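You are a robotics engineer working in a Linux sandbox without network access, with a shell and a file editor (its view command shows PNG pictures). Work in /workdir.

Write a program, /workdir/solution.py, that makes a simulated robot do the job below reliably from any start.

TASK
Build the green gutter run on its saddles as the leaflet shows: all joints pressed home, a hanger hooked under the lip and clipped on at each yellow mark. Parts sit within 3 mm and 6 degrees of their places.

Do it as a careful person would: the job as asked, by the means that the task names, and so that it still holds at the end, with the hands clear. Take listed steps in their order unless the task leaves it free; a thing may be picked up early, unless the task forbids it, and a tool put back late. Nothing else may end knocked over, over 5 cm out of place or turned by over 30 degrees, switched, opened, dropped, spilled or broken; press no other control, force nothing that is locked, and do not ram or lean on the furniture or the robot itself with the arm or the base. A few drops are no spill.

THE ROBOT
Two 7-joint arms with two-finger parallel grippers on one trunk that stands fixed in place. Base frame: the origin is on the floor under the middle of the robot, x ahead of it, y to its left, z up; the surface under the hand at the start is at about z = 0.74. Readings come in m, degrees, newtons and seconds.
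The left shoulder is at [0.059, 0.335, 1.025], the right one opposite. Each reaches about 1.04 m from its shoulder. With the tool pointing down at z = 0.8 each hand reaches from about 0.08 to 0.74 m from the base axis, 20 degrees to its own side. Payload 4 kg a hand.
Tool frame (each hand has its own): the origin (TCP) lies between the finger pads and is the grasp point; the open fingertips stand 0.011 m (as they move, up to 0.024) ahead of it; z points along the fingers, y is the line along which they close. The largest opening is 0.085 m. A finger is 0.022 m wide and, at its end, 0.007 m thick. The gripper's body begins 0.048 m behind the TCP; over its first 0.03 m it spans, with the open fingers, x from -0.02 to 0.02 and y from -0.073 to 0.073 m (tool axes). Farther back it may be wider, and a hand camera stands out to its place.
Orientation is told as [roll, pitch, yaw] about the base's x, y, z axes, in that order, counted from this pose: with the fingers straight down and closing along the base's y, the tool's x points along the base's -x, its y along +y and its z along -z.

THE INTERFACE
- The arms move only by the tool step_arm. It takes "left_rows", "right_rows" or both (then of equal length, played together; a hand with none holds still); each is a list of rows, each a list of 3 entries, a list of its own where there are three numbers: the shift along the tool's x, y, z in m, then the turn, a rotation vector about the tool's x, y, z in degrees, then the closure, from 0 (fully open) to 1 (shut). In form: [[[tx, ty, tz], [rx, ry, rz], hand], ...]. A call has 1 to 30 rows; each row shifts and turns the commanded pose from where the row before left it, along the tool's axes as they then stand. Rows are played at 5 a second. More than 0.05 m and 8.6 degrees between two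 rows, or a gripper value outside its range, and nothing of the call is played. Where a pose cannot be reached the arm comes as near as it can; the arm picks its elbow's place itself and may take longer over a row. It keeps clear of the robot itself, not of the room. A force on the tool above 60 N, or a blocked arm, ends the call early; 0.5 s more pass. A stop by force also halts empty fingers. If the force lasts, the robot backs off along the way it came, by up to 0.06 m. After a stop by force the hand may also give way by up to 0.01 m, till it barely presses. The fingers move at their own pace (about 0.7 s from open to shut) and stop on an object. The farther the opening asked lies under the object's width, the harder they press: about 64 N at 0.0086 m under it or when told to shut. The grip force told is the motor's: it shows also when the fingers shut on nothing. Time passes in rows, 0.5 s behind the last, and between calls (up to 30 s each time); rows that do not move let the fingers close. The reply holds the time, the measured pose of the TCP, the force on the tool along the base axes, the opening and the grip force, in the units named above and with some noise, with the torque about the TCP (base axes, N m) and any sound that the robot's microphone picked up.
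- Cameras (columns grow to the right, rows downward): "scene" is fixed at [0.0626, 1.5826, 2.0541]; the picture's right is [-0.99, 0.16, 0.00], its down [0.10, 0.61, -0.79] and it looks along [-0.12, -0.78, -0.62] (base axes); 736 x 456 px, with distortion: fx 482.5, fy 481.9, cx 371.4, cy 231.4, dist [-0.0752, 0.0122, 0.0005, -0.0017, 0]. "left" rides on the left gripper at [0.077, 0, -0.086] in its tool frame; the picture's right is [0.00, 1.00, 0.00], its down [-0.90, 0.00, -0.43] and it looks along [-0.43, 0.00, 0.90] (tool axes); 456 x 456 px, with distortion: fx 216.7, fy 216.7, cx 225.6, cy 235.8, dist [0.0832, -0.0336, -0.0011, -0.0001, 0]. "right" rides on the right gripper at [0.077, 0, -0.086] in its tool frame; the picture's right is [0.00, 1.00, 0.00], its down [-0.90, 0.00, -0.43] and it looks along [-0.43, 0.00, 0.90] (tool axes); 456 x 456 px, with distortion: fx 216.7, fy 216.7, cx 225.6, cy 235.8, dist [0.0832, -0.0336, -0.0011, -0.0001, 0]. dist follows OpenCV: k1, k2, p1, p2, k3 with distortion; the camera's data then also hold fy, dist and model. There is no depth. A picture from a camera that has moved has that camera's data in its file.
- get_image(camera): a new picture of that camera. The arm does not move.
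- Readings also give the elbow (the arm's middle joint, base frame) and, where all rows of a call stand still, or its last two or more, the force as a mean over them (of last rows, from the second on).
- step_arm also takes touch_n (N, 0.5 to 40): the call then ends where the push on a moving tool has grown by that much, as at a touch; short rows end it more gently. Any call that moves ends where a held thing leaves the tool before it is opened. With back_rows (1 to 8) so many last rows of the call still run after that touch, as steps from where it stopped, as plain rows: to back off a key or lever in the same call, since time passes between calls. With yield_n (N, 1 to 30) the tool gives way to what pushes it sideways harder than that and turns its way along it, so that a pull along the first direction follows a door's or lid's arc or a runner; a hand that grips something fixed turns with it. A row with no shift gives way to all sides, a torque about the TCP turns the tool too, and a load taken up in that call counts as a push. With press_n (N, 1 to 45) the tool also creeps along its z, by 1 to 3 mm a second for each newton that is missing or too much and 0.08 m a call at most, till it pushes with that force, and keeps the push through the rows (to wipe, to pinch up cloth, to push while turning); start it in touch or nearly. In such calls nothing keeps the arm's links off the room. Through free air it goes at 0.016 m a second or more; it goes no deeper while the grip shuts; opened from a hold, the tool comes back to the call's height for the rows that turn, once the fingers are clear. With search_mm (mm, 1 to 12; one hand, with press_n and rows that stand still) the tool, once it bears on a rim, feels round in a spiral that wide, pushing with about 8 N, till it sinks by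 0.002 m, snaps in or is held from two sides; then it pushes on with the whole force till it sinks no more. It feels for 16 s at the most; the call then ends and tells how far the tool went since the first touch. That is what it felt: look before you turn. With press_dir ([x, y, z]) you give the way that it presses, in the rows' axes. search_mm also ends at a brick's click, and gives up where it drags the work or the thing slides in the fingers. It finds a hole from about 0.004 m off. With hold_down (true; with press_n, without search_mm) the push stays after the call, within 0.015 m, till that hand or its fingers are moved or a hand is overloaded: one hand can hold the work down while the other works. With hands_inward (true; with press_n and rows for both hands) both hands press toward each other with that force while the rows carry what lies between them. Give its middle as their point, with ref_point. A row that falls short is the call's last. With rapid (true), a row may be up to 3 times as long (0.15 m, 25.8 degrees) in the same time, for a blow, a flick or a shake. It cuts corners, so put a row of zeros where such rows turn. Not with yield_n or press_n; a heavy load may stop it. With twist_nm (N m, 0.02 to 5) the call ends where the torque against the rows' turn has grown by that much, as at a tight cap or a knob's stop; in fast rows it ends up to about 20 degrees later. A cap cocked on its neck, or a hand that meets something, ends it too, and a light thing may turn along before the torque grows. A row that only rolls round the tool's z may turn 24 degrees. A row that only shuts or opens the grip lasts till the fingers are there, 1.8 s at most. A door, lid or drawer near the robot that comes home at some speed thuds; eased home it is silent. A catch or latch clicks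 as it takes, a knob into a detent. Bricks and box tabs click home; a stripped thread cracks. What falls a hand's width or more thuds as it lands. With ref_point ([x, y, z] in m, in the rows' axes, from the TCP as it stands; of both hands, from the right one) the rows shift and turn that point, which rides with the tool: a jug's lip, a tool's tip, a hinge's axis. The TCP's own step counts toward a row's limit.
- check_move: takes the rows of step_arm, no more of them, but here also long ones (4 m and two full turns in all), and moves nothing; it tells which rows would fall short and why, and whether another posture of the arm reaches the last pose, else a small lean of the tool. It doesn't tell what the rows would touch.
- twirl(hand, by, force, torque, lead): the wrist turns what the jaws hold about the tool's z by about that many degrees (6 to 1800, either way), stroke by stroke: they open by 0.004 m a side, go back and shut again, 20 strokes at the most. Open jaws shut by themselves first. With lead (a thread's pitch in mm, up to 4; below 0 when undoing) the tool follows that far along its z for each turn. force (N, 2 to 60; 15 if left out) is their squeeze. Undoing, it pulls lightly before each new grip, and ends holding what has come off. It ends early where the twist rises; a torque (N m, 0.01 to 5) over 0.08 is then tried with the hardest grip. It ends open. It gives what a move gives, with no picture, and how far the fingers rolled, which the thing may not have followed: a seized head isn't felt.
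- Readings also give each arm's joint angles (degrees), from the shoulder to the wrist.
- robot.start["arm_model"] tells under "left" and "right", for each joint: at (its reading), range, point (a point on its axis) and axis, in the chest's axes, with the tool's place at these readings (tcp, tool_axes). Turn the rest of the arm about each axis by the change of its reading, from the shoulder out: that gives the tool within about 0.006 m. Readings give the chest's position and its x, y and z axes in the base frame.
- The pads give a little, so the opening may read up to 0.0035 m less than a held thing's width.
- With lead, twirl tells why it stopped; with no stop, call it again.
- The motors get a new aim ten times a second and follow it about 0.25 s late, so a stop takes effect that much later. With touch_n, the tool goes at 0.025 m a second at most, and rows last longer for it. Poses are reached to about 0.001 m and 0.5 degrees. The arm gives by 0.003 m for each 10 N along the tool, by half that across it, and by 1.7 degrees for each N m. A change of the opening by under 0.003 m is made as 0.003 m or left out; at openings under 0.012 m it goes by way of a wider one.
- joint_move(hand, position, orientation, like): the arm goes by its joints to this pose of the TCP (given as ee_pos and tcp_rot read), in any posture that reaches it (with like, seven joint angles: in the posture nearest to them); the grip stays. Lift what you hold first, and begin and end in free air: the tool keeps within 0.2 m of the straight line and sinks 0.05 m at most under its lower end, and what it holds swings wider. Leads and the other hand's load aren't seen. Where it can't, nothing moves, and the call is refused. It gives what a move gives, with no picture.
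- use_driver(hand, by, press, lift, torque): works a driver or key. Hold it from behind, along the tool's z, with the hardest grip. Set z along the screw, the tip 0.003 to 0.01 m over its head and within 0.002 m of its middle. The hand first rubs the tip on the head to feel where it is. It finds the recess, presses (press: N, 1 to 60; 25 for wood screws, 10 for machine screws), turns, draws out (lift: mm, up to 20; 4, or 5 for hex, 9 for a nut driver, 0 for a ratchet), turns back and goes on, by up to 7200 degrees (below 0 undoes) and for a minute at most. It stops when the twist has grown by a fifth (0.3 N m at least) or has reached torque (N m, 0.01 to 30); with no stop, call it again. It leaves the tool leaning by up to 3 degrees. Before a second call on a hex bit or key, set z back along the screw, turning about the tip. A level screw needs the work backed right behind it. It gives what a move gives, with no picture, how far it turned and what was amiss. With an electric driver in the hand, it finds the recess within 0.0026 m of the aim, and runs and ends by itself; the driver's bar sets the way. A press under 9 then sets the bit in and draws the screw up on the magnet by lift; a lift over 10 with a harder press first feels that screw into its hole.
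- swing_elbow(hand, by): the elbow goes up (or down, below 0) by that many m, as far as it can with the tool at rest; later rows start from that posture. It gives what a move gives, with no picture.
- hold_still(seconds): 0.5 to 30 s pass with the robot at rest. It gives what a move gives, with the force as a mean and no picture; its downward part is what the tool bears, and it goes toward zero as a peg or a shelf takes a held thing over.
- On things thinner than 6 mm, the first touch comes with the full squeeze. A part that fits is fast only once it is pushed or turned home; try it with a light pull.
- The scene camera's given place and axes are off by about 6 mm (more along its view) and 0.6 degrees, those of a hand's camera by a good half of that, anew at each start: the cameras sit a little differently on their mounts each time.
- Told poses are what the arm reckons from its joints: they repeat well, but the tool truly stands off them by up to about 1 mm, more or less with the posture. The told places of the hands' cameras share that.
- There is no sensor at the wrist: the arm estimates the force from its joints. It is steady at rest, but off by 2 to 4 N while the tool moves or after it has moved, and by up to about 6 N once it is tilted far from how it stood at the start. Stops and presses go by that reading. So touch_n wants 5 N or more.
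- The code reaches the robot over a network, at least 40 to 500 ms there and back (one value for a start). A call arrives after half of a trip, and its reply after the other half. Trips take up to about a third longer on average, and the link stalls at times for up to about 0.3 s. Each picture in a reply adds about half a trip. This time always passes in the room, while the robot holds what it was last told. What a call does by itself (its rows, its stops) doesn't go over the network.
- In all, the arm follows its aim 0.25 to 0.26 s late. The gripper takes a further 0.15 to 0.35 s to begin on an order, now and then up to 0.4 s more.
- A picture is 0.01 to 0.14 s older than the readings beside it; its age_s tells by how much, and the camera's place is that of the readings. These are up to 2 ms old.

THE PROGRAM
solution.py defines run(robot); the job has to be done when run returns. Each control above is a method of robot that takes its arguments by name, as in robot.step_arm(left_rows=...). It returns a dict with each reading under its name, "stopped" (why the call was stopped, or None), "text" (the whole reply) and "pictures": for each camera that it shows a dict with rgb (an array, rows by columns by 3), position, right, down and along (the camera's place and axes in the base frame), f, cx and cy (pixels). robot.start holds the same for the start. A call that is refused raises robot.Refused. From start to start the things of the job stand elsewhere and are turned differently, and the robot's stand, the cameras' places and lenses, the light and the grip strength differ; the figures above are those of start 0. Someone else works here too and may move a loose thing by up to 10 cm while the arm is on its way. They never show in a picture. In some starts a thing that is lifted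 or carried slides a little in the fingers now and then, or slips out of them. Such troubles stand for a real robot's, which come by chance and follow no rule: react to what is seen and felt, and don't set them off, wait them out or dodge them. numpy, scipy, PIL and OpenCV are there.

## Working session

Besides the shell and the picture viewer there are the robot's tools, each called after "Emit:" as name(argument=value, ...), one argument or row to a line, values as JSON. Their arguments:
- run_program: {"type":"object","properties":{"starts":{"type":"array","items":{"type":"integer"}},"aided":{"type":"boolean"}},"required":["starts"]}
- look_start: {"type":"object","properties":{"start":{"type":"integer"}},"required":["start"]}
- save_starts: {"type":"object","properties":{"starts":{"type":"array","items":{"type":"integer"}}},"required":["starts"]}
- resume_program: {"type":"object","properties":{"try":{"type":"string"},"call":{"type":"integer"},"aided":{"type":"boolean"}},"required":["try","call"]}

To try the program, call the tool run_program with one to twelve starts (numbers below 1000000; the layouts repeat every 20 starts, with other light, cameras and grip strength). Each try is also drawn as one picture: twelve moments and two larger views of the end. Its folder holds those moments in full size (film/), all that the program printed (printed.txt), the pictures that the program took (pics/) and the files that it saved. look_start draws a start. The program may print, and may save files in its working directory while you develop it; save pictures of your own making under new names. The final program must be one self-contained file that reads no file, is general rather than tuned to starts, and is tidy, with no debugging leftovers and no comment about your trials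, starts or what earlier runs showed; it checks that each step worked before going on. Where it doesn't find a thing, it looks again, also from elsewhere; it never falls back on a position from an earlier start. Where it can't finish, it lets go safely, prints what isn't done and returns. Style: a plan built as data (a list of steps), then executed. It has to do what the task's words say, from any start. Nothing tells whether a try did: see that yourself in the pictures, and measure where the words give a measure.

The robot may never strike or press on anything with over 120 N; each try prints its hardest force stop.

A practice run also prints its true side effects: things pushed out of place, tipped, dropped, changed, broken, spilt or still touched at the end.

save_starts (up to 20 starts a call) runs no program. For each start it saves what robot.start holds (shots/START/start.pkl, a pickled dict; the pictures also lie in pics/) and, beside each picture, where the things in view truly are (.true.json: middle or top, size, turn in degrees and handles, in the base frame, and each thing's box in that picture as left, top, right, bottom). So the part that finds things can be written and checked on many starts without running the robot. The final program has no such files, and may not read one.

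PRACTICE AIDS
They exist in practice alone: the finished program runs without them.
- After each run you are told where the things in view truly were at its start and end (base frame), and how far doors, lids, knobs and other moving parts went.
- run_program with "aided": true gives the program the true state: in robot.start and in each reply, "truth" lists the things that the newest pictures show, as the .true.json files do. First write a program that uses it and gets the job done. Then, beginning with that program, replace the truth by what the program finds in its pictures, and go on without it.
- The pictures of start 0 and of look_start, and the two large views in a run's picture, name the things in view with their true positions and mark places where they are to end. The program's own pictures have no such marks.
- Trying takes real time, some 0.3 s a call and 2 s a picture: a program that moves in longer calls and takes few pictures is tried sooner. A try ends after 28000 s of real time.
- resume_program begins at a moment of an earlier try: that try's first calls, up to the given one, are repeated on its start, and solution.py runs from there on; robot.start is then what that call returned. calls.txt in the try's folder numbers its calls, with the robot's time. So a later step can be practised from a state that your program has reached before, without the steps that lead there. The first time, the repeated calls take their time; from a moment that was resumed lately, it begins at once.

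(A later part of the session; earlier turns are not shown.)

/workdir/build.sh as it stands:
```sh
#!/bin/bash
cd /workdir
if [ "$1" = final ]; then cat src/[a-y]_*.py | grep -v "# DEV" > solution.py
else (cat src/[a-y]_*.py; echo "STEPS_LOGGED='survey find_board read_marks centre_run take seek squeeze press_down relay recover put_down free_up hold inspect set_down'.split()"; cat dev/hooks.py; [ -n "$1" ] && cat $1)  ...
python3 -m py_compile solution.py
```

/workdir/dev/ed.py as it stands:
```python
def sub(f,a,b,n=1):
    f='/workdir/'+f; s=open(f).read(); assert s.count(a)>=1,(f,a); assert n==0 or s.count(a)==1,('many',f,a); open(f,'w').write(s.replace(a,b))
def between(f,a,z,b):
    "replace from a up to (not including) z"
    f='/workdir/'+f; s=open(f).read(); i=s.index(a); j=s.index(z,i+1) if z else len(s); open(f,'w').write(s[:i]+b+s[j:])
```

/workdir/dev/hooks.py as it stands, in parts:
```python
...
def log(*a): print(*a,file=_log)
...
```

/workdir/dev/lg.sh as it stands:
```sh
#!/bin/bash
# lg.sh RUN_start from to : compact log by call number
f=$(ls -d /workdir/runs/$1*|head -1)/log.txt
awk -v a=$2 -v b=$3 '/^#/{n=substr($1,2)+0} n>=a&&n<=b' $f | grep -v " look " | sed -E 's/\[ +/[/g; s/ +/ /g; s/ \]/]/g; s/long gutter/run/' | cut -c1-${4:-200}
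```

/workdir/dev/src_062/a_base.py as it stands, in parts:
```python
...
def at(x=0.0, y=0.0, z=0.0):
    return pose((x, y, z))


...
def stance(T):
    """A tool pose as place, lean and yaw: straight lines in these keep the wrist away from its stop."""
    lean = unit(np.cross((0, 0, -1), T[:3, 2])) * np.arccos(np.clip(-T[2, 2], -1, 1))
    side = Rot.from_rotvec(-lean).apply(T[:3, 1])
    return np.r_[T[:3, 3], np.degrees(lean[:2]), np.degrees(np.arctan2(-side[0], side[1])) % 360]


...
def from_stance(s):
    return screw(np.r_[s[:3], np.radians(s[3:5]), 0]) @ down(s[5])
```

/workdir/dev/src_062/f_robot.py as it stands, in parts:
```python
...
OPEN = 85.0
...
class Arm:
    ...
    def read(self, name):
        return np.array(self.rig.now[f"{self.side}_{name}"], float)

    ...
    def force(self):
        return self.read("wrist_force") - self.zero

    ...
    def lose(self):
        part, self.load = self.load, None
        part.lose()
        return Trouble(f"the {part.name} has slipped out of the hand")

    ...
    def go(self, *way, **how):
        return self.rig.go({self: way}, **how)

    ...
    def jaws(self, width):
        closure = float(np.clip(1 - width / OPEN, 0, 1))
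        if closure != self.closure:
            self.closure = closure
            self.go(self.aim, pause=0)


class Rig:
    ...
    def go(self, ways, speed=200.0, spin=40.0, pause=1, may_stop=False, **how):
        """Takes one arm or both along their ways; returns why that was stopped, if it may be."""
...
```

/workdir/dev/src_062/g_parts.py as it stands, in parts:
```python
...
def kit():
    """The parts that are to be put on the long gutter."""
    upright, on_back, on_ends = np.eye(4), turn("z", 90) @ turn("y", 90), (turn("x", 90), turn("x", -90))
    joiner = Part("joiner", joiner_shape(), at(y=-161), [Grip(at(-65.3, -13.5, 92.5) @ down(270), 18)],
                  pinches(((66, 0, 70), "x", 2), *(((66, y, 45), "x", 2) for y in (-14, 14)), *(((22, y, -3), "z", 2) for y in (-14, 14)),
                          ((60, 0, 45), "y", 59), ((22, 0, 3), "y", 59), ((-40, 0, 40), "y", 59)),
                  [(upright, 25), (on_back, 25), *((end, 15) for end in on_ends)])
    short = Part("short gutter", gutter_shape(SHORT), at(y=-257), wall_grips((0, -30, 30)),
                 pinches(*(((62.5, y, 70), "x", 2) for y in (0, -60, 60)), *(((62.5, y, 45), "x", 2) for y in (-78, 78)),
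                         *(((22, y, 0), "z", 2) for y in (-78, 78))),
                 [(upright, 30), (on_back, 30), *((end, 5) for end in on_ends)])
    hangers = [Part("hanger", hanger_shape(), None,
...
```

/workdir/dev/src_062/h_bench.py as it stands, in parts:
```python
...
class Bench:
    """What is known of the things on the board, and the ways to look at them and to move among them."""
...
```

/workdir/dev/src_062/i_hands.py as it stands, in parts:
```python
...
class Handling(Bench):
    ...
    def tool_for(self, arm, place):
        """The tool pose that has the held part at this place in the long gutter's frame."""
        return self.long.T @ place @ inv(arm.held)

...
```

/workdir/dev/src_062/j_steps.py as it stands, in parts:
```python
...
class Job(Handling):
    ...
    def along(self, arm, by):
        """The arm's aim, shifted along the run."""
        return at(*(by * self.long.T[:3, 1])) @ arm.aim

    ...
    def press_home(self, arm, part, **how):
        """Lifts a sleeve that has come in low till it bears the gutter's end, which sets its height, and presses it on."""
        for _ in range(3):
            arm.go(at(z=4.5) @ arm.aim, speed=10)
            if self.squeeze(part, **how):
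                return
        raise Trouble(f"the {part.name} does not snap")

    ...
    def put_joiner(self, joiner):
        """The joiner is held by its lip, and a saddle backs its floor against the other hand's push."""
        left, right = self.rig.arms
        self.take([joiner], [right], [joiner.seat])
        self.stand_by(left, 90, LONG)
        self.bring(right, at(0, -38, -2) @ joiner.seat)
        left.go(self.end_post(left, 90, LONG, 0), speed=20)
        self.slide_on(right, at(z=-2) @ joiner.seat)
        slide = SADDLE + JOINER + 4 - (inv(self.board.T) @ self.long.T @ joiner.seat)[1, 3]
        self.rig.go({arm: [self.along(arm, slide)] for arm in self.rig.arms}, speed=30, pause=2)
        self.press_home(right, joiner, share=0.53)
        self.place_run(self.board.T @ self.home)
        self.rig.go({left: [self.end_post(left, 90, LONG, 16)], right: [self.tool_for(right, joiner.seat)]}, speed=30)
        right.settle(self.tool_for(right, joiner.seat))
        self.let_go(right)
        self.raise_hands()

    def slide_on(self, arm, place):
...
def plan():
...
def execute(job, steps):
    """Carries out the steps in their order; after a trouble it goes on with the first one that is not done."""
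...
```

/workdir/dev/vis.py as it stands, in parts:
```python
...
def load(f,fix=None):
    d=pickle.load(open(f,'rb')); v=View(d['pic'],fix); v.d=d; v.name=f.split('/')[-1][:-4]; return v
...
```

View /workdir/runs/063_start200/film.png

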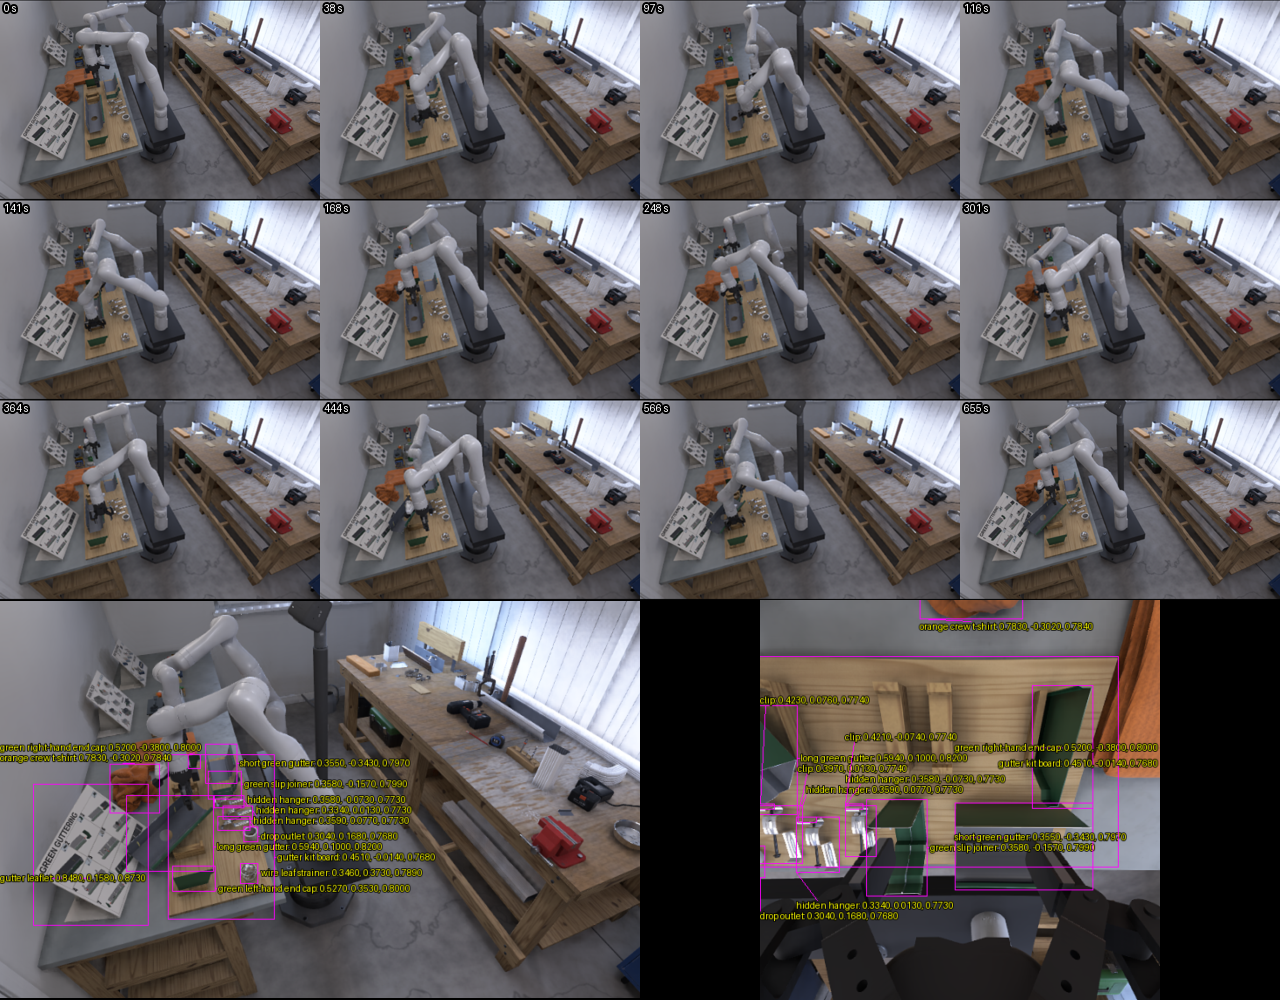

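```bash
cd /workdir && cat dev/ed.py; sed -n 22,50p src/e_search.py; cat src/d_fit.py
```

```text
def sub(f,a,b,n=1):
    f='/workdir/'+f; s=open(f).read(); assert s.count(a)>=1,(f,a); assert n==0 or s.count(a)==1,('many',f,a); open(f,'w').write(s.replace(a,b))
def between(f,a,z,b):
    "replace from a up to (not including) z"
    f='/workdir/'+f; s=open(f).read(); i=s.index(a); j=s.index(z,i+1) if z else len(s); open(f,'w').write(s[:i]+b+s[j:])
            like = np.stack([odds[..., kind].sum(axis=-1) / odds.sum(axis=-1) for kind in KINDS], -1)
            like[..., KIND[WIRE]] = (view.mesh / 0.07 - 0.35).clip(0, 1)
            told = cv2.dilate(np.float32(np.dstack([np.isin(stuff, kind) for kind in KINDS])), np.ones((3, 3)))
            like = np.float32(like * (1 - cv2.resize(told, (columns, rows))))
            uv = view.pixels(cells)
            seen = view.shows(uv) & (np.linalg.norm(cells - eye, axis=-1) < 6 + sample(100 * depth.clip(0, 20), uv / 3))
            total[seen] += sample(like, uv[seen])
            count += seen
        mean = np.moveaxis(total, -1, 0) / np.maximum(count, min(len(views), 2))
        field = [level - 0.8 * cv2.GaussianBlur(level, (0, 0), 15 / cell) for level in np.ascontiguousarray(mean ** 1.5)]
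        self.field = np.pad(field, ((0, 0), (1, 1), (1, 1), (1, 1)), constant_values=-0.1)

    def guesses(self, shape, level, count=8):
        """The likeliest poses of a shape: upright on this level, or with no level, turned any way."""
        rng, field, upright = np.random.default_rng(0), self.field, level is not None
        picked = rng.permutation(len(shape.cloud))[:400]
        cloud = np.float32(shape.cloud[picked] - shape.middle)
        normals, kinds = shape.normals[shape.cloud_face[picked]], KIND[shape.stuff[shape.cloud_face[picked]]]

        def scores(turns, places, n):
            matrices, places = np.float32(turns.as_matrix()), np.float32((places - self.low) / self.cell + 1.5)
            out = []
            for part in np.array_split(np.arange(len(places)), len(places) // 2000 + 1):
                cells = (matrices[part] @ (cloud[:n].T / self.cell) + places[part, :, None]).astype(int)
                upper = np.where(matrices[part, 2] @ normals[:n].T > 0.2, kinds[:n, 0], kinds[:n, 1])
                index = np.ravel_multi_index((upper, *cells.swapaxes(0, 1)), field.shape, mode="clip")
                out.append(field.take(index).mean(axis=1))
            return np.concatenate(out)


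# ---------------------------------------------------------------- fitting shapes to pictures

# Usual tone of each stuff next to the board's wood (light, warm, green), and its spread.
TONE = np.array([(-0.1, 0, 0), (-0.75, -0.5, 0.21), (-0.48, -0.5, -0.08), (0.25, -0.46, -0.06), (-0.1, -0.33, -0.05),
                 (0.2, -0.42, -0.06), (-1.1, -0.42, -0.06), (0, -0.15, 0.08), (-1.15, -0.46, -0.07), (-0.15, -0.43, -0.06)])
SPREAD = np.array([(0.3, 0.06, 0.015), (0.4, 0.2, 0.05), (0.25, 0.07, 0.015), (0.3, 0.07, 0.015), (0.3, 0.1, 0.02),
                   (0.35, 0.06, 0.015), (0.35, 0.1, 0.03), (0.3, 0.1, 0.03), (0.25, 0.08, 0.02), (1.0, 0.1, 0.03)])


class Thing:
    def __init__(self, name, shape, T=None):
        self.name, self.shape, self.T = name, shape, T

    @property
    def middle(self):
        return apply(self.T, self.shape.middle)


def cast(eye, rays, things):
    """The stuff that each ray meets first, at which multiple of its length, and the number of that thing."""
    rays = rays.astype(np.float32)
    stuff, depth, owner = np.full(len(rays), ELSE), np.full(len(rays), np.inf, np.float32), np.full(len(rays), -1)
    for number, thing in enumerate(things):
        shape, back = thing.shape, inv(thing.T)
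        corners, local = shape.faces - apply(back, eye), (rays @ back[:3, :3].T).astype(np.float32)
        low, high = (f(corners, axis=(0, 1)) / (local + 1e-9) for f in (np.min, np.max))
        near = np.flatnonzero(np.maximum(low, high).min(axis=1) >= np.minimum(low, high).max(axis=1).clip(0) - 1e-3)
        if not len(near):
            continue
        height = np.einsum("ij,ij->i", corners[:, 0], shape.normals)
        walls = unit(np.cross(corners, np.roll(corners, -1, axis=1))) * np.sign(height)[:, None, None]
        inside = np.ones((len(near), len(corners)), bool)
        for side in range(4):
            inside &= local[near] @ walls[:, side].T.astype(np.float32) >= -1e-4
        ray, face = np.nonzero(inside & (np.abs(height) > 1e-3))
        ray = near[ray]
        far = height[face] / np.einsum("ij,ij->i", local[ray], shape.normals[face])
        far[shape.stuff[face, 0] == WOOD] *= 1.015  # what lies flat on wood is seen in front of it
        order = np.argsort(-far)
        order = order[(far[order] > 0.05) & (far[order] < depth[ray[order]])]
        ray, face = ray[order], face[order]
        depth[ray], owner[ray], stuff[ray] = far[order], number, shape.stuff[face, (height[face] > 0).astype(int)]
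    return stuff, depth, owner


class Outline:
    """The points of a thing's edges that a view should show, with the stuff on either side of each."""

    def __init__(self, view, thing, others):
        self.view = view
        scene, eye = [thing, *others, *view.near], view.T[:3, 3]
        points, tangents = apply(thing.T, thing.shape.edge), thing.shape.tangent @ thing.T[:3, :3].T
        uv = view.pixels(points)
        along = view.pixels(points + 0.5 * tangents) - uv
        kept = np.flatnonzero(view.shows(uv, 5) & (np.linalg.norm(along, axis=1) > 0.08))
        rays = points[kept] - eye
        aside = unit(np.cross(rays, tangents[kept])) * np.linalg.norm(rays, axis=1)[:, None] / view.lens[0, 0]
        stuff, depth, owner = (np.reshape(a, (2, -1)) for a in cast(eye, np.r_[rays - 0.1 * aside, rays + 0.1 * aside], scene))
        a, b = stuff
        sharp = np.linalg.norm((TONE[b] - TONE[a]) / np.hypot(SPREAD[a], SPREAD[b]), axis=1) > 1.3
        good = sharp & (depth.min(axis=0) > 0.99) & (owner == 0).any(axis=0)
        kept, rays, aside, stuff = kept[good], rays[good], aside[good], stuff[:, good]
        wide = cast(eye, np.r_[rays - 2 * aside, rays + 2 * aside], scene)[0].reshape(2, -1)
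        good = (wide == stuff).all(axis=0)
        self.index = kept = kept[good]
        self.points, self.stuff = points[kept], stuff[:, good]
        normals = unit(along[kept]) @ np.array([[0, 1], [-1, 0]])
        toward = view.pixels(points[kept] + aside[good]) - uv[kept]
        self.normals = normals * np.sign(np.sum(normals * toward, axis=1))[:, None]

    def match(self, move, reach):
        """Looks across each edge for the step between its two stuffs: where it is, and how clear (0 to 1)."""
        uv = self.view.pixels(apply(move, self.points))
        steps = np.arange(-2 * reach - 4, 2 * reach + 5) / 2
        a, b = self.stuff
        gap = TONE[b] - TONE[a]
        axis = gap / (SPREAD[a] ** 2 + SPREAD[b] ** 2)
        axis /= np.sum(axis * gap, axis=1)[:, None]
        tones = sample(self.view.tones, uv[:, None] + steps[:, None] * self.normals[:, None])
        level = np.einsum("nsk,nk->ns", tones - TONE[a][:, None], axis).clip(-0.3, 1.3)
        rise = (level[:, 8:] + level[:, 6:-2] - level[:, 2:-6] - level[:, :-8]) / 2
        best = np.argmax(rise * (1 - 0.3 * (steps[4:-4] / reach) ** 2), axis=1)
        clear = rise[np.arange(len(best)), best].clip(0, 1)
        uv = uv + steps[4 + best, None] * self.normals
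        colours = sample(self.view.rgb, uv[:, None] + np.linspace(-2, 2, 9)[:, None] * self.normals[:, None])
        change = colours[:, -1] - colours[:, 0]
        share = np.einsum("nsk,nk->ns", colours - colours[:, :1], change) / (np.sum(change ** 2, axis=1)[:, None] + 1)
        finer = 2 - (share.clip(0, 1).sum(axis=1) - 0.5) / 2
        return uv + finer.clip(-1, 1)[:, None] * self.normals, clear


class Rings:
    """The points of a cage's wire rings that a view should show. They serve in place of its outline."""

    def __init__(self, view, thing, others):
        self.view, eye, a = view, view.T[:3, 3], np.linspace(0, 2 * np.pi, 48, endpoint=False)
        points, ahead = (apply(thing.T, [(r * np.cos(b), r * np.sin(b), z) for r, z in thing.shape.rings for b in a + by])
                         for by in (0, 0.01))

        def seen(places):
            return view.shows(view.pixels(places), 5) & (cast(eye, places - eye, [*others, *view.near])[1] > 0.99)

        kept, inside = seen(points), apply(thing.T, thing.shape.cloud[::3] * (0.8, 0.8, 0.9) + (0, 0, 4))
        self.points = points[kept]
        self.normals = unit(view.pixels(ahead) - view.pixels(points))[kept] @ np.array([[0, 1], [-1, 0]])
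        mesh = sample(view.mesh, view.pixels(inside))[seen(inside)]
        self.trust = np.clip(np.percentile(mesh, 30) / 0.02, 0, 1) if len(mesh) else 0.0  # rings count only on a mesh

    def match(self, move, reach):
        """Looks across each ring for a thin light line: where it is, and how clear (0 to 1)."""
        uv, steps = self.view.pixels(apply(move, self.points)), np.arange(-4 * reach - 10, 4 * reach + 11) / 4
        across = uv[:, None] + steps[:, None] * self.normals[:, None]
        level = sum(sample(self.view.blue, across + by * self.normals[:, None, ::-1] * (1, -1)) for by in (-1.5, 0, 1.5)) / 3
        ridge = level[:, 10:-10] - 0.7 * np.maximum(level[:, 20:], level[:, :-20]) - 0.3 * np.minimum(level[:, 20:], level[:, :-20])
        best = np.argmax(ridge * (1 - 0.3 * (steps[10:-10] / reach) ** 2), axis=1)
        return uv + steps[10 + best, None] * self.normals, self.trust * (ridge[np.arange(len(best)), best] / 0.12).clip(0, 1)


def fit(things, views, others, slack, frame=None, reaches=(6, 3, 2), doubt=0):
    """Moves things, as one, until their edges agree with the views; returns the share of edges that then do.

    slack tells how far they may be from where they were thought to be: along and about the frame's axes.
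    doubt is a number of edge points that count as disagreeing, so that a few good ones prove nothing."""
    frame = pose(things[0].middle) if frame is None else frame
    slack, x = np.r_[slack[:3], np.radians(slack[3:])], np.zeros(6)
    scene = [*things, *(other for other in others if other not in things)]
    for reach in reaches:
        outlines = [(Rings if thing.shape.rings else Outline)(view, thing, [other for other in scene if other is not thing])
                    for view in views for thing in things]
        outlines, undo = [o for o in outlines if len(o.points)], inv(frame @ screw(x))
        if not outlines:
            return 0.0
        for _ in range(2):
            found = [o.match(frame @ screw(x) @ undo, reach) for o in outlines]
            clear = np.concatenate([c for _, c in found])

            def gaps(six):
                move = frame @ screw(six) @ undo
                return np.concatenate([np.sum((o.view.pixels(apply(move, o.points)) - uv) * o.normals, axis=1)
                                       for o, (uv, _) in zip(outlines, found)])

            gap = gaps(x)
            slope = np.column_stack([(gaps(x + 1e-4 * e) - gap) / 1e-4 for e in np.eye(6)])
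            step = np.zeros(6)
            for spread in np.geomspace(reach, reach / 3, 5):
                weight = 0.3 * (clear - 0.2).clip(0) / (1 + ((gap + slope @ step) / spread) ** 2) ** 2
                step = -np.linalg.solve(slope.T * weight @ slope + np.diag(slack ** -2),
                                        slope.T @ (weight * gap) + x / slack ** 2)
            x, gap = x + step, gap + slope @ step
        for thing in things:
            thing.T = frame @ screw(x) @ undo @ thing.T
    fit.n = len(gap)  # DEV
    across, agree = unit(slope[:, :3]), (clear > 0.4) & (np.abs(gap) < 1.2)
    shares = eigh(across.T * agree @ across + 0.5 * np.eye(3), across.T @ across + (2 + doubt) * np.eye(3), eigvals_only=True)
    return float(shares[:2].mean() ** (0.65 if things[0].shape.rings else 1))  # much of a ring is always lost in the mesh


def best_fit(things, starts, views, others, slack, enough=0.7, **how):
    """Fits from several starting poses and keeps the best."""
    tried = []
    for start in starts:
        for thing, T in zip(things, start):
            thing.T = T
        tried.append((fit(things, views, others, slack, **how), [thing.T for thing in things]))
        if tried[-1][0] > enough:
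            break
    best_fit.all = [round(a, 2) for a, _ in tried]  # DEV
    agree, poses = max(tried, key=lambda entry: entry[0])
    for thing, T in zip(things, poses):
        thing.T = T
    return agree


def yellow_marks(gutter, views, others):
    """Where along a gutter the marks on the inside of its back wall are."""
    ys = np.arange(gutter.shape.cloud[:, 1].min() + 5, gutter.shape.cloud[:, 1].max() - 5, 0.5)
    wall = apply(gutter.T, [[(GUTTER[2][0], y, z) for z in (20, 30, 40, 50)] for y in ys])
    total, count = np.zeros((2, len(ys)))
    for view in views:
        eye, uv = view.T[:3, 3], view.pixels(wall)
        stuff, depth, _ = cast(eye, wall.reshape(-1, 3) - eye, [gutter, *others, *view.near])
        weight = view.shows(uv, 3) & ((stuff == GREY) & (depth > 0.99)).reshape(uv.shape[:2])
        weight = weight * ((unit(wall - eye) @ gutter.T[:3, 0]) > 0.15)
        total += np.sum(weight * sample(view.tones, uv)[..., 1], axis=1)
        count += weight.sum(axis=1)
    warm = total / count.clip(1)
    warm = np.where(count > 1, warm - np.median(warm[count > 1] if count.max() > 1 else 0), 0)
    runs, number = label(warm > 0.12)
    return [float(np.average(ys[runs == k], weights=warm[runs == k] - 0.12)) for k in range(1, number + 1)
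            if 5 < np.sum(runs == k) < 24 and warm[runs == k].max() > 0.22]


def edge_field(view):
    """The strength and direction of the edge at each pixel, whichever of its sides is the lighter."""
    image = cv2.GaussianBlur(view.raw_tones * np.float32((1, 1, 2)), (0, 0), 0.8)
    slope = cv2.Sobel(image, -1, 1, 0) / 16 + 1j * cv2.Sobel(image, -1, 0, 1) / 8
    doubled = np.sum(slope ** 2, axis=-1)
    doubled = doubled / (np.abs(doubled) ** 0.75 + 0.03 ** 1.5)
    return np.float32(np.dstack([doubled.real, doubled.imag]))


class Likeness:
    """How a part looked in the hand when it was gripped. Later pictures show how it has moved in the fingers."""

    def __init__(self, view, part):
        eye, (rows, columns) = view.T[:3, 3], view.rgb.shape[:2]
        rays = 100 * view.rays(np.stack(np.meshgrid(np.arange(columns), np.arange(rows)), -1))
        _, depth, owner = (a.reshape(rows, columns) for a in cast(eye, rays, [part, *view.near]))
        depth = cv2.erode(np.where(owner == 0, depth, 9), np.ones((7, 7)))
        clear = (depth < 9) & (cv2.dilate(np.uint8(owner > 0), np.ones((13, 13))) == 0)
        edges = edge_field(view)[clear]
        kept = np.argsort(-np.linalg.norm(edges, axis=1))[:2500]
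        self.points = apply(inv(part.T), eye + rays[clear.ravel()][kept] * depth[clear][kept, None])
        self.edges = edges[kept]

    def follow(self, view, part, tool):
        """Moves the part between the pads to where it matches the view; returns how well it then does."""
        field, points = edge_field(view), apply(inv(tool) @ part.T, self.points)
        fall = unit(-tool[2, [0, 2]])

        def move(x):
            slide = x[0] * fall + x[1] * vec(fall[1], -fall[0])
            return at(slide[0], 0, slide[1]) @ turn("y", x[2])

        def match(x):
            edges = sample(field, view.pixels(apply(tool @ move(x), points)))
            return np.sum(edges * self.edges) / np.linalg.norm(edges) / np.linalg.norm(self.edges)

        start = max((vec(slide, 0, 0) for slide in np.arange(-2, 22, 0.5)), key=lambda x: match(x) - 0.006 * x[0])
        best = minimize(lambda x: 0.02 * np.hypot(x[1], x[2]) - match(x), start, method="Nelder-Mead",
                        options={"initial_simplex": start + 0.7 * np.tri(4, 3, -1), "xatol": 0.05}).x
        part.T = tool @ move(best) @ inv(tool) @ part.T
        Likeness.info = best, 0  # DEV
        return match(best)
```

```bash
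cd /workdir && python3 - <<'E'
exec(open('dev/ed.py').read())
sub('src/j_steps.py','''        self.press_home(right, joiner, share=0.53)
        self.place_run''','''        self.press_home(right, joiner, share=0.53)
        # The press leaves a strain in the grip that can spring the joint; it is let out while the joint is kept shut.
        left.go(self.along(left, -7), speed=15)
        right.jaws(18)
        right.jaws(0)
        left.go(left.T, speed=40)
        self.place_run''')
sub('src/g_parts.py','at(-65.3, -13.5, 92.5)','at(-65.3, -13.5, 93)')
E
for f in runs/0[4-6]*/log.txt; do grep -B3 "left the tool" $f | grep "^#" | grep -v look | tail -n 3 | sed -E 's/\[ +/[/g; s/ +/ /g' | cut -c1-150 | sed "s|^|$(basename $(dirname $f)) |" | grep "left the tool"; done | head -50; grep -h "slipped\|not seen in the hand\|keeps sliding" runs/0[5-6]*/log.txt | grep -v "^!!! take\|^!!! put_down" | sort | uniq -c
```

```text
048_start21 #209 [358] L[22.3 17.4 27.5][-0. -0.1 179.5] F[2 0 3] w44.9 d0.7 stopped in row 3 (left hand): the held thing left the tool; the commanded pose is now
048_start22 #103 [204] R[-158.8 -9.5 158.4][-0.1 -15.3 180.2] F[-2 1 -2] w0.0 d308.1 stopped in row 7 (right hand): the held thing left the tool; the commanded po
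049_start21 #218 [365] L[27.8 20.1 27.5][0.1 -0.3 180. ] F[-1 1 1] w44.4 d2.6 stopped in row 3 (left hand): the held thing left the tool; the commanded pose is no
049_start24 #211 [380] L[24.5 17.1 62.1][-0.1 -0.5 180.1] F[0 1 -1] w44.4 d65.6 stopped in row 3 (left hand): the held thing left the tool; the commanded pose is 
051_start22 #276 [433] L[22.2 22.5 62.2][0. -0.7 180.1] F[-1 0 -1] w43.2 d66.4 stopped in row 3 (left hand): the held thing left the tool; the commanded pose is n
051_start24 #217 [381] L[26.5 18.3 27.5][-0. -0.2 179.4] F[-2 0 1] w44.8 d1.4 stopped in row 3 (left hand): the held thing left the tool; the commanded pose is no
053_start3 #324 [614] L[24.9 18.9 62.7][-0. -0.7 180. ] F[1 0 -3] w44.8 d65.2 stopped in row 2 (left hand): the held thing left the tool; the commanded pose is n
053_start6 #287 [488] L[25. 24.9 27.4][-0.5 -0.8 180. ] F[-2 -2 4] w45.2 d1.6 stopped in row 5 (left hand): the held thing left the tool; the commanded pose is n
055_start14 #231 [413] L[25.2 19.9 27.1][-0.1 0.1 179. ] F[0 0 2] w44.4 d2.3 stopped in row 3 (left hand): the held thing left the tool; the commanded pose is now
055_start8 #337 [570] L[25. 22.3 27.3][-0.1 -0.7 179.8] F[-1 -1 -1] w45.3 d2.6 stopped in row 5 (left hand): the held thing left the tool; the commanded pose is 
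057_start12 #233 [397] L[23.9 22.2 27.7][-0.2 -0.4 179.9] F[0 -2 1] w43.9 d1.4 stopped in row 4 (left hand): the held thing left the tool; the commanded pose is n
057_start15 #225 [392] L[24.9 19. 27.3][0. -0.5 180.2] F[-1 -2 2] w44.9 d1.6 stopped in row 4 (left hand): the held thing left the tool; the commanded pose is now
057_start8 #240 [394] L[25. 27.2 25.1][0.9 -0.5 179.8] F[1 0 2] w44.3 d2.4 stopped in row 4 (left hand): the held thing left the tool; the commanded pose is now 
059_start17 #408 [775] L[21.2 22.3 62.4][0.1 -0.6 180.2] F[-1 -1 -1] w45.2 d65.5 stopped in row 2 (left hand): the held thing left the tool; the commanded pose is
062_start10 #224 [379] L[22.3 25.8 27.8][-0.3 -0.2 180. ] F[0 0 2] w42.5 d3.4 stopped in row 4 (left hand): the held thing left the tool; the commanded pose is no
062_start13 #235 [413] L[23.2 20.7 26.4][-0.1 -0.6 180. ] F[-2 1 0] w45.5 d2.1 stopped in row 4 (left hand): the held thing left the tool; the commanded pose is n
062_start19 #249 [492] L[26.8 21. 27.8][-0.1 -0.2 179.9] F[0 -1 1] w45.1 d1.4 stopped in row 4 (left hand): the held thing left the tool; the commanded pose is no
062_start9 #236 [406] L[16.5 21. 27.4][0.2 -0.1 179.7] F[-2 -1 0] w44.5 d1.1 stopped in row 4 (left hand): the held thing left the tool; the commanded pose is no
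      1 !!! put_hanger Trouble the hanger has slipped out of the hand
      2 !!! put_joiner Trouble the joiner has slipped out of the hand
      1 !!! put_short Trouble the short gutter has slipped out of the hand
```

```bash
cd /workdir && for f in runs/0[4-6]*/log.txt; do grep -B4 "^!!! put_.*\(slipped\|not seen in the hand\)" $f | grep "^#\|^!!!" | grep -v look | sed -E 's/\[ +/[/g; s/ +/ /g' | cut -c1-170 | sed "s|^|$(basename $(dirname $f)) |"; done | head -50; ls runs/0[4-6]*/log.txt | wc -l; for f in runs/05[5-9]*/log.txt runs/06*/log.txt; do echo -n "$(basename $(dirname $f)): "; grep "follow" $f | sed -E 's/.*follow [0-9.]+ \[ *([-0-9.]+).*\] (joiner|short|hanger|outlet|strainer).*/\2 \1/' | awk '$2>2.5{printf "%s%d ", $1,$2}' | tr ' ' '\n' | uniq | tr '\n' ' '; echo; done
```

```text
049_start22 #196 [332] L[24.3 23.6 138.8][-0.3 -9.7 179.9] F[-1 0 1] w57.0 d1.0 
049_start22 !!! put_outlet Trouble the outlet is not seen in the hand
049_start26 #204 [415] L[24.5 18.9 138.3][0.1 -9.5 179.9] F[-3 1 -2] w57.8 d0.8 
049_start26 !!! put_outlet Trouble the outlet is not seen in the hand
053_start3 #101 [242] L[10.4 188.7 24.3][0.1 0.1 89.6] F[2 1 1] w85.3 d0.6 
053_start3 #102 [245] L[10.3 188.3 -5.6][0. 0.1 89.6] F[1 1 0] w85.3 d0.8 
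053_start3 #103 [246] R[-228.9 -268.7 148. ][0.6 -0.2 270. ] F[0 0 1] w0.0 d183.8 stopped in row 4 (right hand): the held thing left the tool; the commanded pose is now the 
053_start3 !!! put_joiner Trouble the joiner has slipped out of the hand
053_start6 #68 [154] L[10.5 191.2 23.6][0. 0.4 89.6] F[1 1 0] w85.2 d0.9 
053_start6 #69 [156] L[10.7 191.8 -6.8][0.1 0.4 89.6] F[0 2 1] w85.2 d0.9 
053_start6 #70 [158] R[-98.9 -430. 154.9][-0.2 0.6 270.4] F[1 -1 0] w0.0 d230.0 stopped in row 5 (right hand): the held thing left the tool; the commanded pose is now the 
053_start6 !!! put_short Trouble the short gutter has slipped out of the hand
053_start6 #198 [361] L[-143. -10.8 -8.2][-3. -3.6 138.5] F[0 1 0] w40.4 d0.6 
053_start6 #199 [363] L[-143.1 -10.8 -8.1][-3. -3.6 139. ] F[1 1 0] w22.0 d0.7 
053_start6 #201 [365] L[-142.6 -11. 91.8][-3.1 -3.7 139.1] F[0 1 -1] w0.0 d214.4 stopped in row 4 (left hand): the held thing left the tool; the commanded pose is now the 
053_start6 !!! put_hanger Trouble the hanger has slipped out of the hand
055_start8 #34 [92] L[7.9 189.4 24.9][-0.2 0. 89.8] F[0 0 2] w85.3 d0.5 
055_start8 #35 [94] L[7.8 189.2 -5.6][-0.2 0. 89.8] F[0 -1 2] w85.3 d0.8 
055_start8 #36 [96] R[-228.9 -270.4 193.3][0.3 -0.6 270.1] F[-1 -1 1] w0.0 d202.2 stopped in row 6 (right hand): the held thing left the tool; the commanded pose is now the 
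055_start8 !!! put_joiner Trouble the joiner has slipped out of the hand
46
055_start12: outlet29 outlet26 outlet25 outlet27 outlet31 
055_start14: 
055_start15: 
055_start8: 
056_start14: 
057_start12: 
057_start15: 
057_start16: 
057_start8: 
058_start16: 
059_start12: 
059_start17: 
059_start18: 
059_start19: 
062_start10: 
062_start11: 
062_start13: 
062_start19: 
062_start9: hanger3 
```

```bash
cd /workdir && cat > dev/force.py <<'E'

# ---- forced drops: FORCE = {start_key: [(part name, share of the way, tilt about x, tilt about y)]}
class F: todo=None
_travel=Bench.travel
def travel(self,arm,goal,sag=0):
    if F.todo is None: F.todo=list(pick_force(self))
    hit=next((f for f in F.todo if arm.load and f[0]==arm.load.name and f[1]!='under'),None)
    if hit and not sag:
        F.todo.remove(hit); name,share,tx,ty=hit
        way=self.way(arm,goal); a,b=stance(way[0]),stance(way[-2] if len(way)>1 else way[-1])
        s=a+(b-a)*share; s[3:5]+=(tx,ty); s[2]+=0.6*np.hypot(tx,ty)
        arm.go(way[0],from_stance(s),speed=150); log('FORCED DROP',hit)
        part=arm.load; arm.load=None; arm.jaws(OPEN); arm.load=part; arm.aim,arm.trail=arm.T,[]
        raise arm.lose()
    return _travel(self,arm,goal,sag)
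Bench.travel=travel
_slide=Job.slide_on
def slide_on(self,arm,place):
    _slide(self,arm,place)
    hit=next((f for f in F.todo or [] if f[0]==arm.load.name and f[1]=='under'),None)
    if hit:
        F.todo.remove(hit); log('FORCED DROP',hit); part=arm.load; arm.load=None; arm.jaws(18); arm.load=part
        raise arm.lose()
Job.slide_on=slide_on
E
cat > /tmp/f.py <<'E'
def pick_force(job): return [('joiner','under')]
def run(robot): execute(Job(robot),plan()[:3])
E
cat dev/force.py /tmp/f.py > /tmp/ff.py; ./build.sh /tmp/ff.py
```

```text
(no output)
```

Emit:
run_program(
  starts=[200],
  aided=true,
)

```text
start 200: the program ran to its end; ended at 779 s after 248 calls; force stops 0; side effects: none; picture: runs/074_start200/film.png
truly, at the start (base frame, m): long green gutter middle [0.52, 0.1, 0.833], turned -90.0 degrees; hidden hanger middle [0.357, 0.09, 0.773], turned -90.0 degrees; hidden hanger middle [0.332, 0.026, 0.773], turned -89.0 degrees; hidden hanger middle [0.357, -0.06, 0.773], turned -90.0 degrees; wire leaf strainer middle [0.341, 0.386, 0.789], turned -112.0 degrees; green slip joiner middle [0.357, -0.156, 0.799], turned 0.0 degrees; short green gutter middle [0.357, -0.33, 0.797], turned 0.0 degrees; green left-hand end cap middle [0.522, 0.368, 0.8], turned -180.0 degrees; green right-hand end cap middle [0.522, -0.365, 0.8], turned 0.0 degrees; drop outlet middle [0.301, 0.18, 0.768], turned 64.0 degrees; gutter kit board middle [0.45, 0.0, 0.768], turned -90.0 degrees
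truly, at the end (base frame, m): long green gutter middle [0.521, 0.102, 0.833], turned -90.0 degrees; hidden hanger middle [0.357, 0.09, 0.773], turned -90.0 degrees; hidden hanger middle [0.332, 0.026, 0.773], turned -89.0 degrees; hidden hanger middle [0.357, -0.06, 0.773], turned -90.0 degrees; wire leaf strainer middle [0.341, 0.386, 0.789], turned -112.0 degrees; green slip joiner middle [0.521, -0.06, 0.831], turned 0.0 degrees; short green gutter middle [0.357, -0.33, 0.797], turned 0.0 degrees; green left-hand end cap middle [0.522, 0.368, 0.8], turned -180.0 degrees; green right-hand end cap middle [0.522, -0.365, 0.8], turned 0.0 degrees; drop outlet middle [0.301, 0.18, 0.768], turned 64.0 degrees; orange crew t-shirt middle [0.783, -0.302, 0.784], its own corners (two of the hem, then the upper outer ends) [[0.877, -0.294, 0.743], [0.773, -0.321, 0.742], [0.864, -0.173, 0.752], [0.852, -0.362, 0.741]], the middle of its top edge [0.673, -0.27, 0.744], 12% lying open; gutter kit board middle [0.45, 0.0, 0.768], turned -90.0 degrees; folded crew t-shirt middle [0.649, -0.614, 0.769], turned -89.0 degrees; clip middle [0.395, 0.027, 0.774], turned to -6.0 degrees (shut -6.0, open 25.0); folded crew t-shirt middle [0.666, -0.609, 0.749], turned -91.0 degrees; clip middle [0.42, 0.09, 0.774], turned to -6.0 degrees (shut -6.0, open 25.0)
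truly, parts that move: clip turns from -6 (shut) to 25 (open) degrees: -6 at the start, -6 to -6 on the way, -6 at the end; clip turns from -6 (shut) to 25 (open) degrees: -6 at the start, -6 to -6 on the way, -6 at the end; clip turns from -6 (shut) to 25 (open) degrees: -6 at the start, -6 to -6 on the way, -6 at the end; clip turns from -6 (shut) to 25 (open) degrees: -6 at the start, -6 to -6 on the way, -6 at the end
press the joiner onto the long gutter: the joiner has slipped out of the hand
press the joiner onto the long gutter: the joiner is not in sight
press the joiner onto the long gutter: the joiner is not in sight
press the joiner onto the long gutter: the joiner is not in sight
press the joiner onto the long gutter: the joiner is not in sight
not done: press the joiner onto the long gutter; press the short gutter into the joiner
```

```bash
cd /workdir && dev/lg.sh 074_start200 24 72 200 | cut -c1-190
```

```text
#24 [94] R[-229.4 -269.6 102.8][-0.1 -0.3 270.1] F[0 -1 0] w85.3 d1.6 
 fit 0.72 n157 joiner [-162.2 -255.8 9.2] [0.2 -0. 0.2] moved[2.1 -0.3 0.] err[0.8 0.2 -1.8] y0.0 t90
#26 [96] R[-229.3 -269.7 102.9][-0.1 -0.4 270.1] F[0 -1 0] w18.3 d0.2 
#27 [98] R[-227.4 -270.2 100.9][0.1 0.1 270.1] F[0 0 -1] w18.3 d0.6 
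#28 [100] R[-228.2 -269.6 59.6][0.1 0.2 270.1] F[2 0 0] w18.3 d0.7 
#29 [101] R[-228. -269.6 59.8][0. -0.1 270.1] F[2 1 1] w1.9 d0.7 
#31 [105] L[6.7 187.9 118.7][0.4 0.1 90.] F[0 1 1] w85.3 d1.3 
 fit 0.76 n143 run [-0.7 -0.1 42.8] [0. 0. -0.1] moved[-1. 0.4 0.] err[-0.7 -0.1 -2.2] y-90.0 t0
#33 [107] L[7. 187.4 23.4][-0.3 -0.2 89.9] F[-1 1 0] w85.3 d0.8 
#34 [109] L[7. 187. -6.9][-0.2 -0.2 90.] F[0 2 1] w85.3 d1.1 
#35 [114] R[-67.8 -211.9 89.7][-0.2 -0. 270.1] F[1 0 -1] w1.9 d0.7 
 follow 0.97 [0.2 -0. -0.] joiner [-2.4 -198.4 38.8] [-0.1 0. 0.1] err[-0.4 0.6 -2.2] y0.0 t90
 fit 0.38 n82 run [0.6 1.1 42.8] [0. 0. -0.] moved[1.4 1.2 0.] err[0.6 1.1 -2.2] y-90.0 t0
#37 [115] R[-65.5 -211.5 89.6][-0.2 0.1 270.] F[1 0 0] w1.9 d0.3 
#38 [116] L[7.8 176.3 -6.4][-0.3 -0.2 90.] F[-1 -1 -1] w85.3 d0.6 
#39 [120] R[-65. -173.3 90.6][-0.1 -0.3 270.] F[1 0 2] w1.9 d0.9 
FORCED DROP ('joiner', 'under')
#40 [121] R[-65.3 -173.1 89.6][-0.1 -0.3 270.] F[0 0 1] w18.0 d0.3 
!!! put_joiner Trouble the joiner has slipped out of the hand
--- recover [] real 141
#41 [123] L[8.3 176.1 63.2][-0.3 -0.3 90.] F[-1 -2 -2] w85.3 d1.1 
#42 [124] R[-65.1 -173.4 160.7][-0.1 -0.3 270.] F[-1 0 -2] w18.0 d1.3 
#43 [126] L[8.1 175.4 138.1][-0.3 -0.3 90.] F[-1 -1 -1] w85.3 d1.5 R[-65.1 -173.3 160.4][-0.1 -0.3 270.] F[0 0 -2] w18.0 d1.0 
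#44 [127] R[-65.1 -173.3 160.5][-0.1 -0.3 270.] F[0 0 -2] w85.3 d0.1 
--- centre_run [6] real 145
--- inspect [] real 145
#45 [132] L[-116.7 150.9 165.8][0. -24.8 179.8] F[1 -1 -1] w85.3 d1.2 R[-116.5 -199.9 166.2][0.2 -24.8 179.8] F[0 0 -1] w85.3 d0.6 
#48 [135] L[-34.5 60.7 198.2][-0.1 0.3 180.] F[0 -1 0] w85.3 d1.3 R[-34.9 -340.8 198.7][0.2 0.3 179.9] F[0 1 0] w85.3 d1.2 
 fit 0.85 n907 board [-70.2 -100.6 -21.5] [-0. 0. 0.2] moved[1.1 -0. 0.] 
 fit 0.63 n977 run [0.7 1.4 42.8] [0. 0. 0.] moved[-0.6 0.3 0.] err[-0.3 -0.6 -2.2] y-90.0 t0
=== press the joiner onto the run (state 50)
--- put_joiner ['joiner'] real 152
--- take [] real 152
--- seek ['joiner'] real 152
#51 [139] L[-89.8 350.4 247.9][0. 0.1 180.] F[0 -2 -1] w85.3 d0.6 
#52 [143] R[0.5 -155.2 174.6][-9.8 0.2 269.8] F[-1 0 0] w85.3 d0.9 
#54 [148] R[-117.9 -159.9 139.8][-0. -25. 180.] F[0 0 -1] w85.3 d0.4 
#56 [150] R[6. -159.7 175.6][-0.2 10. 180.1] F[0 0 0] w85.3 d0.3 
#58 [154] R[1.6 -164.8 176.][10. 0.1 89.8] F[-1 0 -1] w85.3 d1.0 
 fit 0.68 n1050 run [1. 3.2 42.8] [0. 0. 0.] moved[0.4 1.8 0.] err[0. 1.2 -2.2] y-90.0 t0
 best 0.09 n554 [0.01, 0.03, 0.03, 0.03, 0.08, 0.09, 0.02, 0.03] joiner [-18.1 -117.4 9.1] [0. -0. 89.1] err[-19.1 42.6 -33.9] y0.0 t90
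 best 0.14 n445 [0.05, 0.04, 0.08, 0.14, 0.07, 0.04, 0.09, 0.14] joiner [-5.4 -142.4 28.2] [84.6 -64.5 103.1] moved[12.7 -25. 19.1] err[-6.4 17.6 -14.8] y0.0 t90
#60 [171] L[-70.2 254.4 175.2][-9.8 0.3 270.] F[-1 -2 -1] w85.3 d0.8 
#62 [175] L[-157. 249.7 157.4][-0.2 -15.2 179.8] F[-1 -3 0] w85.3 d0.7 
#64 [177] L[-65.9 249.7 174.9][0.2 10.1 180.4] F[-2 0 -1] w85.3 d0.5 
#66 [181] L[-70.4 245.1 176.2][9.9 -0.2 90.] F[0 0 -1] w85.3 d1.1 
 fit 0.80 n586 run [1.3 0.9 42.8] [0. 0. 0.] moved[0.3 -2.3 0.] err[0.3 -1.1 -2.2] y-90.0 t0
 best 0.02 n484 [0.01, 0.01, 0.01, 0.01, 0.01, 0.01, 0.01, 0.02] joiner [-20.3 303.4 9.1] [-0. 0. 118.5] err[-21.3 463.4 -33.9] y0.0 t90
 best 0.05 n422 [0.02, 0.05, 0.02, 0.01, 0.04, 0.01, 0.02, 0.01] joiner [70.9 170. 51.5] [160.4 26.7 -75.7] moved[91.2 -133.4 42.3] err[69.9 330. 8.5] y0.0 t90
#68 [197] R[-90.2 -551.2 246.9][0.1 0. 180.4] F[-2 0 -1] w85.3 d1.6 
#69 [204] L[-70.6 34.6 176.1][-10.4 0.3 270.] F[1 0 0] w85.3 d0.9 
#71 [208] L[-188.7 29.4 139.2][0.1 -25.2 179.9] F[0 -2 -2] w85.3 d0.7 
```

```bash
cd /workdir && python3 - <<'E'
exec(open('dev/ed.py').read())
sub('src/g_parts.py','at(-65.3, -13.5, 93)','at(-65.3, -13.5, 94.5)')
between('dev/force.py','_slide=Job.slide_on',None,'''_slide=Job.slide_on
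def slide_on(self,arm,place):
    hit=next((f for f in F.todo or [] if f[0]==arm.load.name and f[1]=='under'),None)
    if hit:
        arm.go(at(z=-9)@arm.aim,at(z=-9)@self.tool_for(arm,place),speed=30)
        F.todo.remove(hit); log('FORCED DROP',hit); part=arm.load; arm.load=None; arm.jaws(18); arm.load=part
        raise arm.lose()
    _slide(self,arm,place)
Job.slide_on=slide_on
''')
E
cat dev/force.py /tmp/f.py > /tmp/ff.py; ./build.sh /tmp/ff.py
```

```text
(no output)
```

Emit:
run_program(
  starts=[200],
  aided=true,
)

```text
start 200: the program ran to its end; ended at 386 s after 152 calls; force stops 0; side effects: none; picture: runs/075_start200/film.png
truly, at the start (base frame, m): long green gutter middle [0.52, 0.1, 0.833], turned -90.0 degrees; hidden hanger middle [0.357, 0.09, 0.773], turned -90.0 degrees; hidden hanger middle [0.332, 0.026, 0.773], turned -89.0 degrees; hidden hanger middle [0.357, -0.06, 0.773], turned -90.0 degrees; wire leaf strainer middle [0.341, 0.386, 0.789], turned -112.0 degrees; green slip joiner middle [0.357, -0.156, 0.799], turned 0.0 degrees; short green gutter middle [0.357, -0.33, 0.797], turned 0.0 degrees; green left-hand end cap middle [0.522, 0.368, 0.8], turned -180.0 degrees; green right-hand end cap middle [0.522, -0.365, 0.8], turned 0.0 degrees; drop outlet middle [0.301, 0.18, 0.768], turned 64.0 degrees; gutter kit board middle [0.45, 0.0, 0.768], turned -90.0 degrees
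truly, at the end (base frame, m): long green gutter middle [0.475, 0.103, 0.826], turned -119.0 degrees; hidden hanger middle [0.357, 0.09, 0.773], turned -90.0 degrees; hidden hanger middle [0.33, 0.027, 0.773], turned -89.0 degrees; hidden hanger middle [0.357, -0.06, 0.773], turned -90.0 degrees; wire leaf strainer middle [0.341, 0.386, 0.789], turned -112.0 degrees; green slip joiner middle [0.356, -0.155, 0.799], turned 0.0 degrees; short green gutter middle [0.357, -0.33, 0.797], turned 0.0 degrees; green left-hand end cap middle [0.522, 0.368, 0.8], turned -180.0 degrees; green right-hand end cap middle [0.522, -0.365, 0.8], turned 0.0 degrees; drop outlet middle [0.301, 0.18, 0.768], turned 64.0 degrees; clip middle [0.42, -0.06, 0.774], turned to -6.0 degrees (shut -6.0, open 25.0); gutter kit board middle [0.45, 0.0, 0.768], turned -90.0 degrees; orange crew t-shirt middle [0.783, -0.302, 0.784], its own corners (two of the hem, then the upper outer ends) [[0.877, -0.294, 0.743], [0.773, -0.321, 0.742], [0.864, -0.173, 0.752], [0.852, -0.362, 0.741]], the middle of its top edge [0.673, -0.27, 0.744], 12% lying open; gutter leaflet middle [0.819, 0.168, 0.873], turned -105.0 degrees
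truly, parts that move: clip turns from -6 (shut) to 25 (open) degrees: -6 at the start, -6 to -6 on the way, -6 at the end; clip turns from -6 (shut) to 25 (open) degrees: -6 at the start, -6 to -6 on the way, -6 at the end; clip turns from -6 (shut) to 25 (open) degrees: -6 at the start, -6 to -6 on the way, -6 at the end; clip turns from -6 (shut) to 25 (open) degrees: -6 at the start, -6 to -6 on the way, -6 at the end
press the joiner onto the long gutter: the joiner has slipped out of the hand
press the joiner onto the long gutter: something is in the way at the gutter's end
press the joiner onto the long gutter: the run is not seen on its saddles
press the joiner onto the long gutter: the run is not seen on its saddles
press the joiner onto the long gutter: the run is not seen on its saddles
not done: press the joiner onto the long gutter; press the short gutter into the joiner
```

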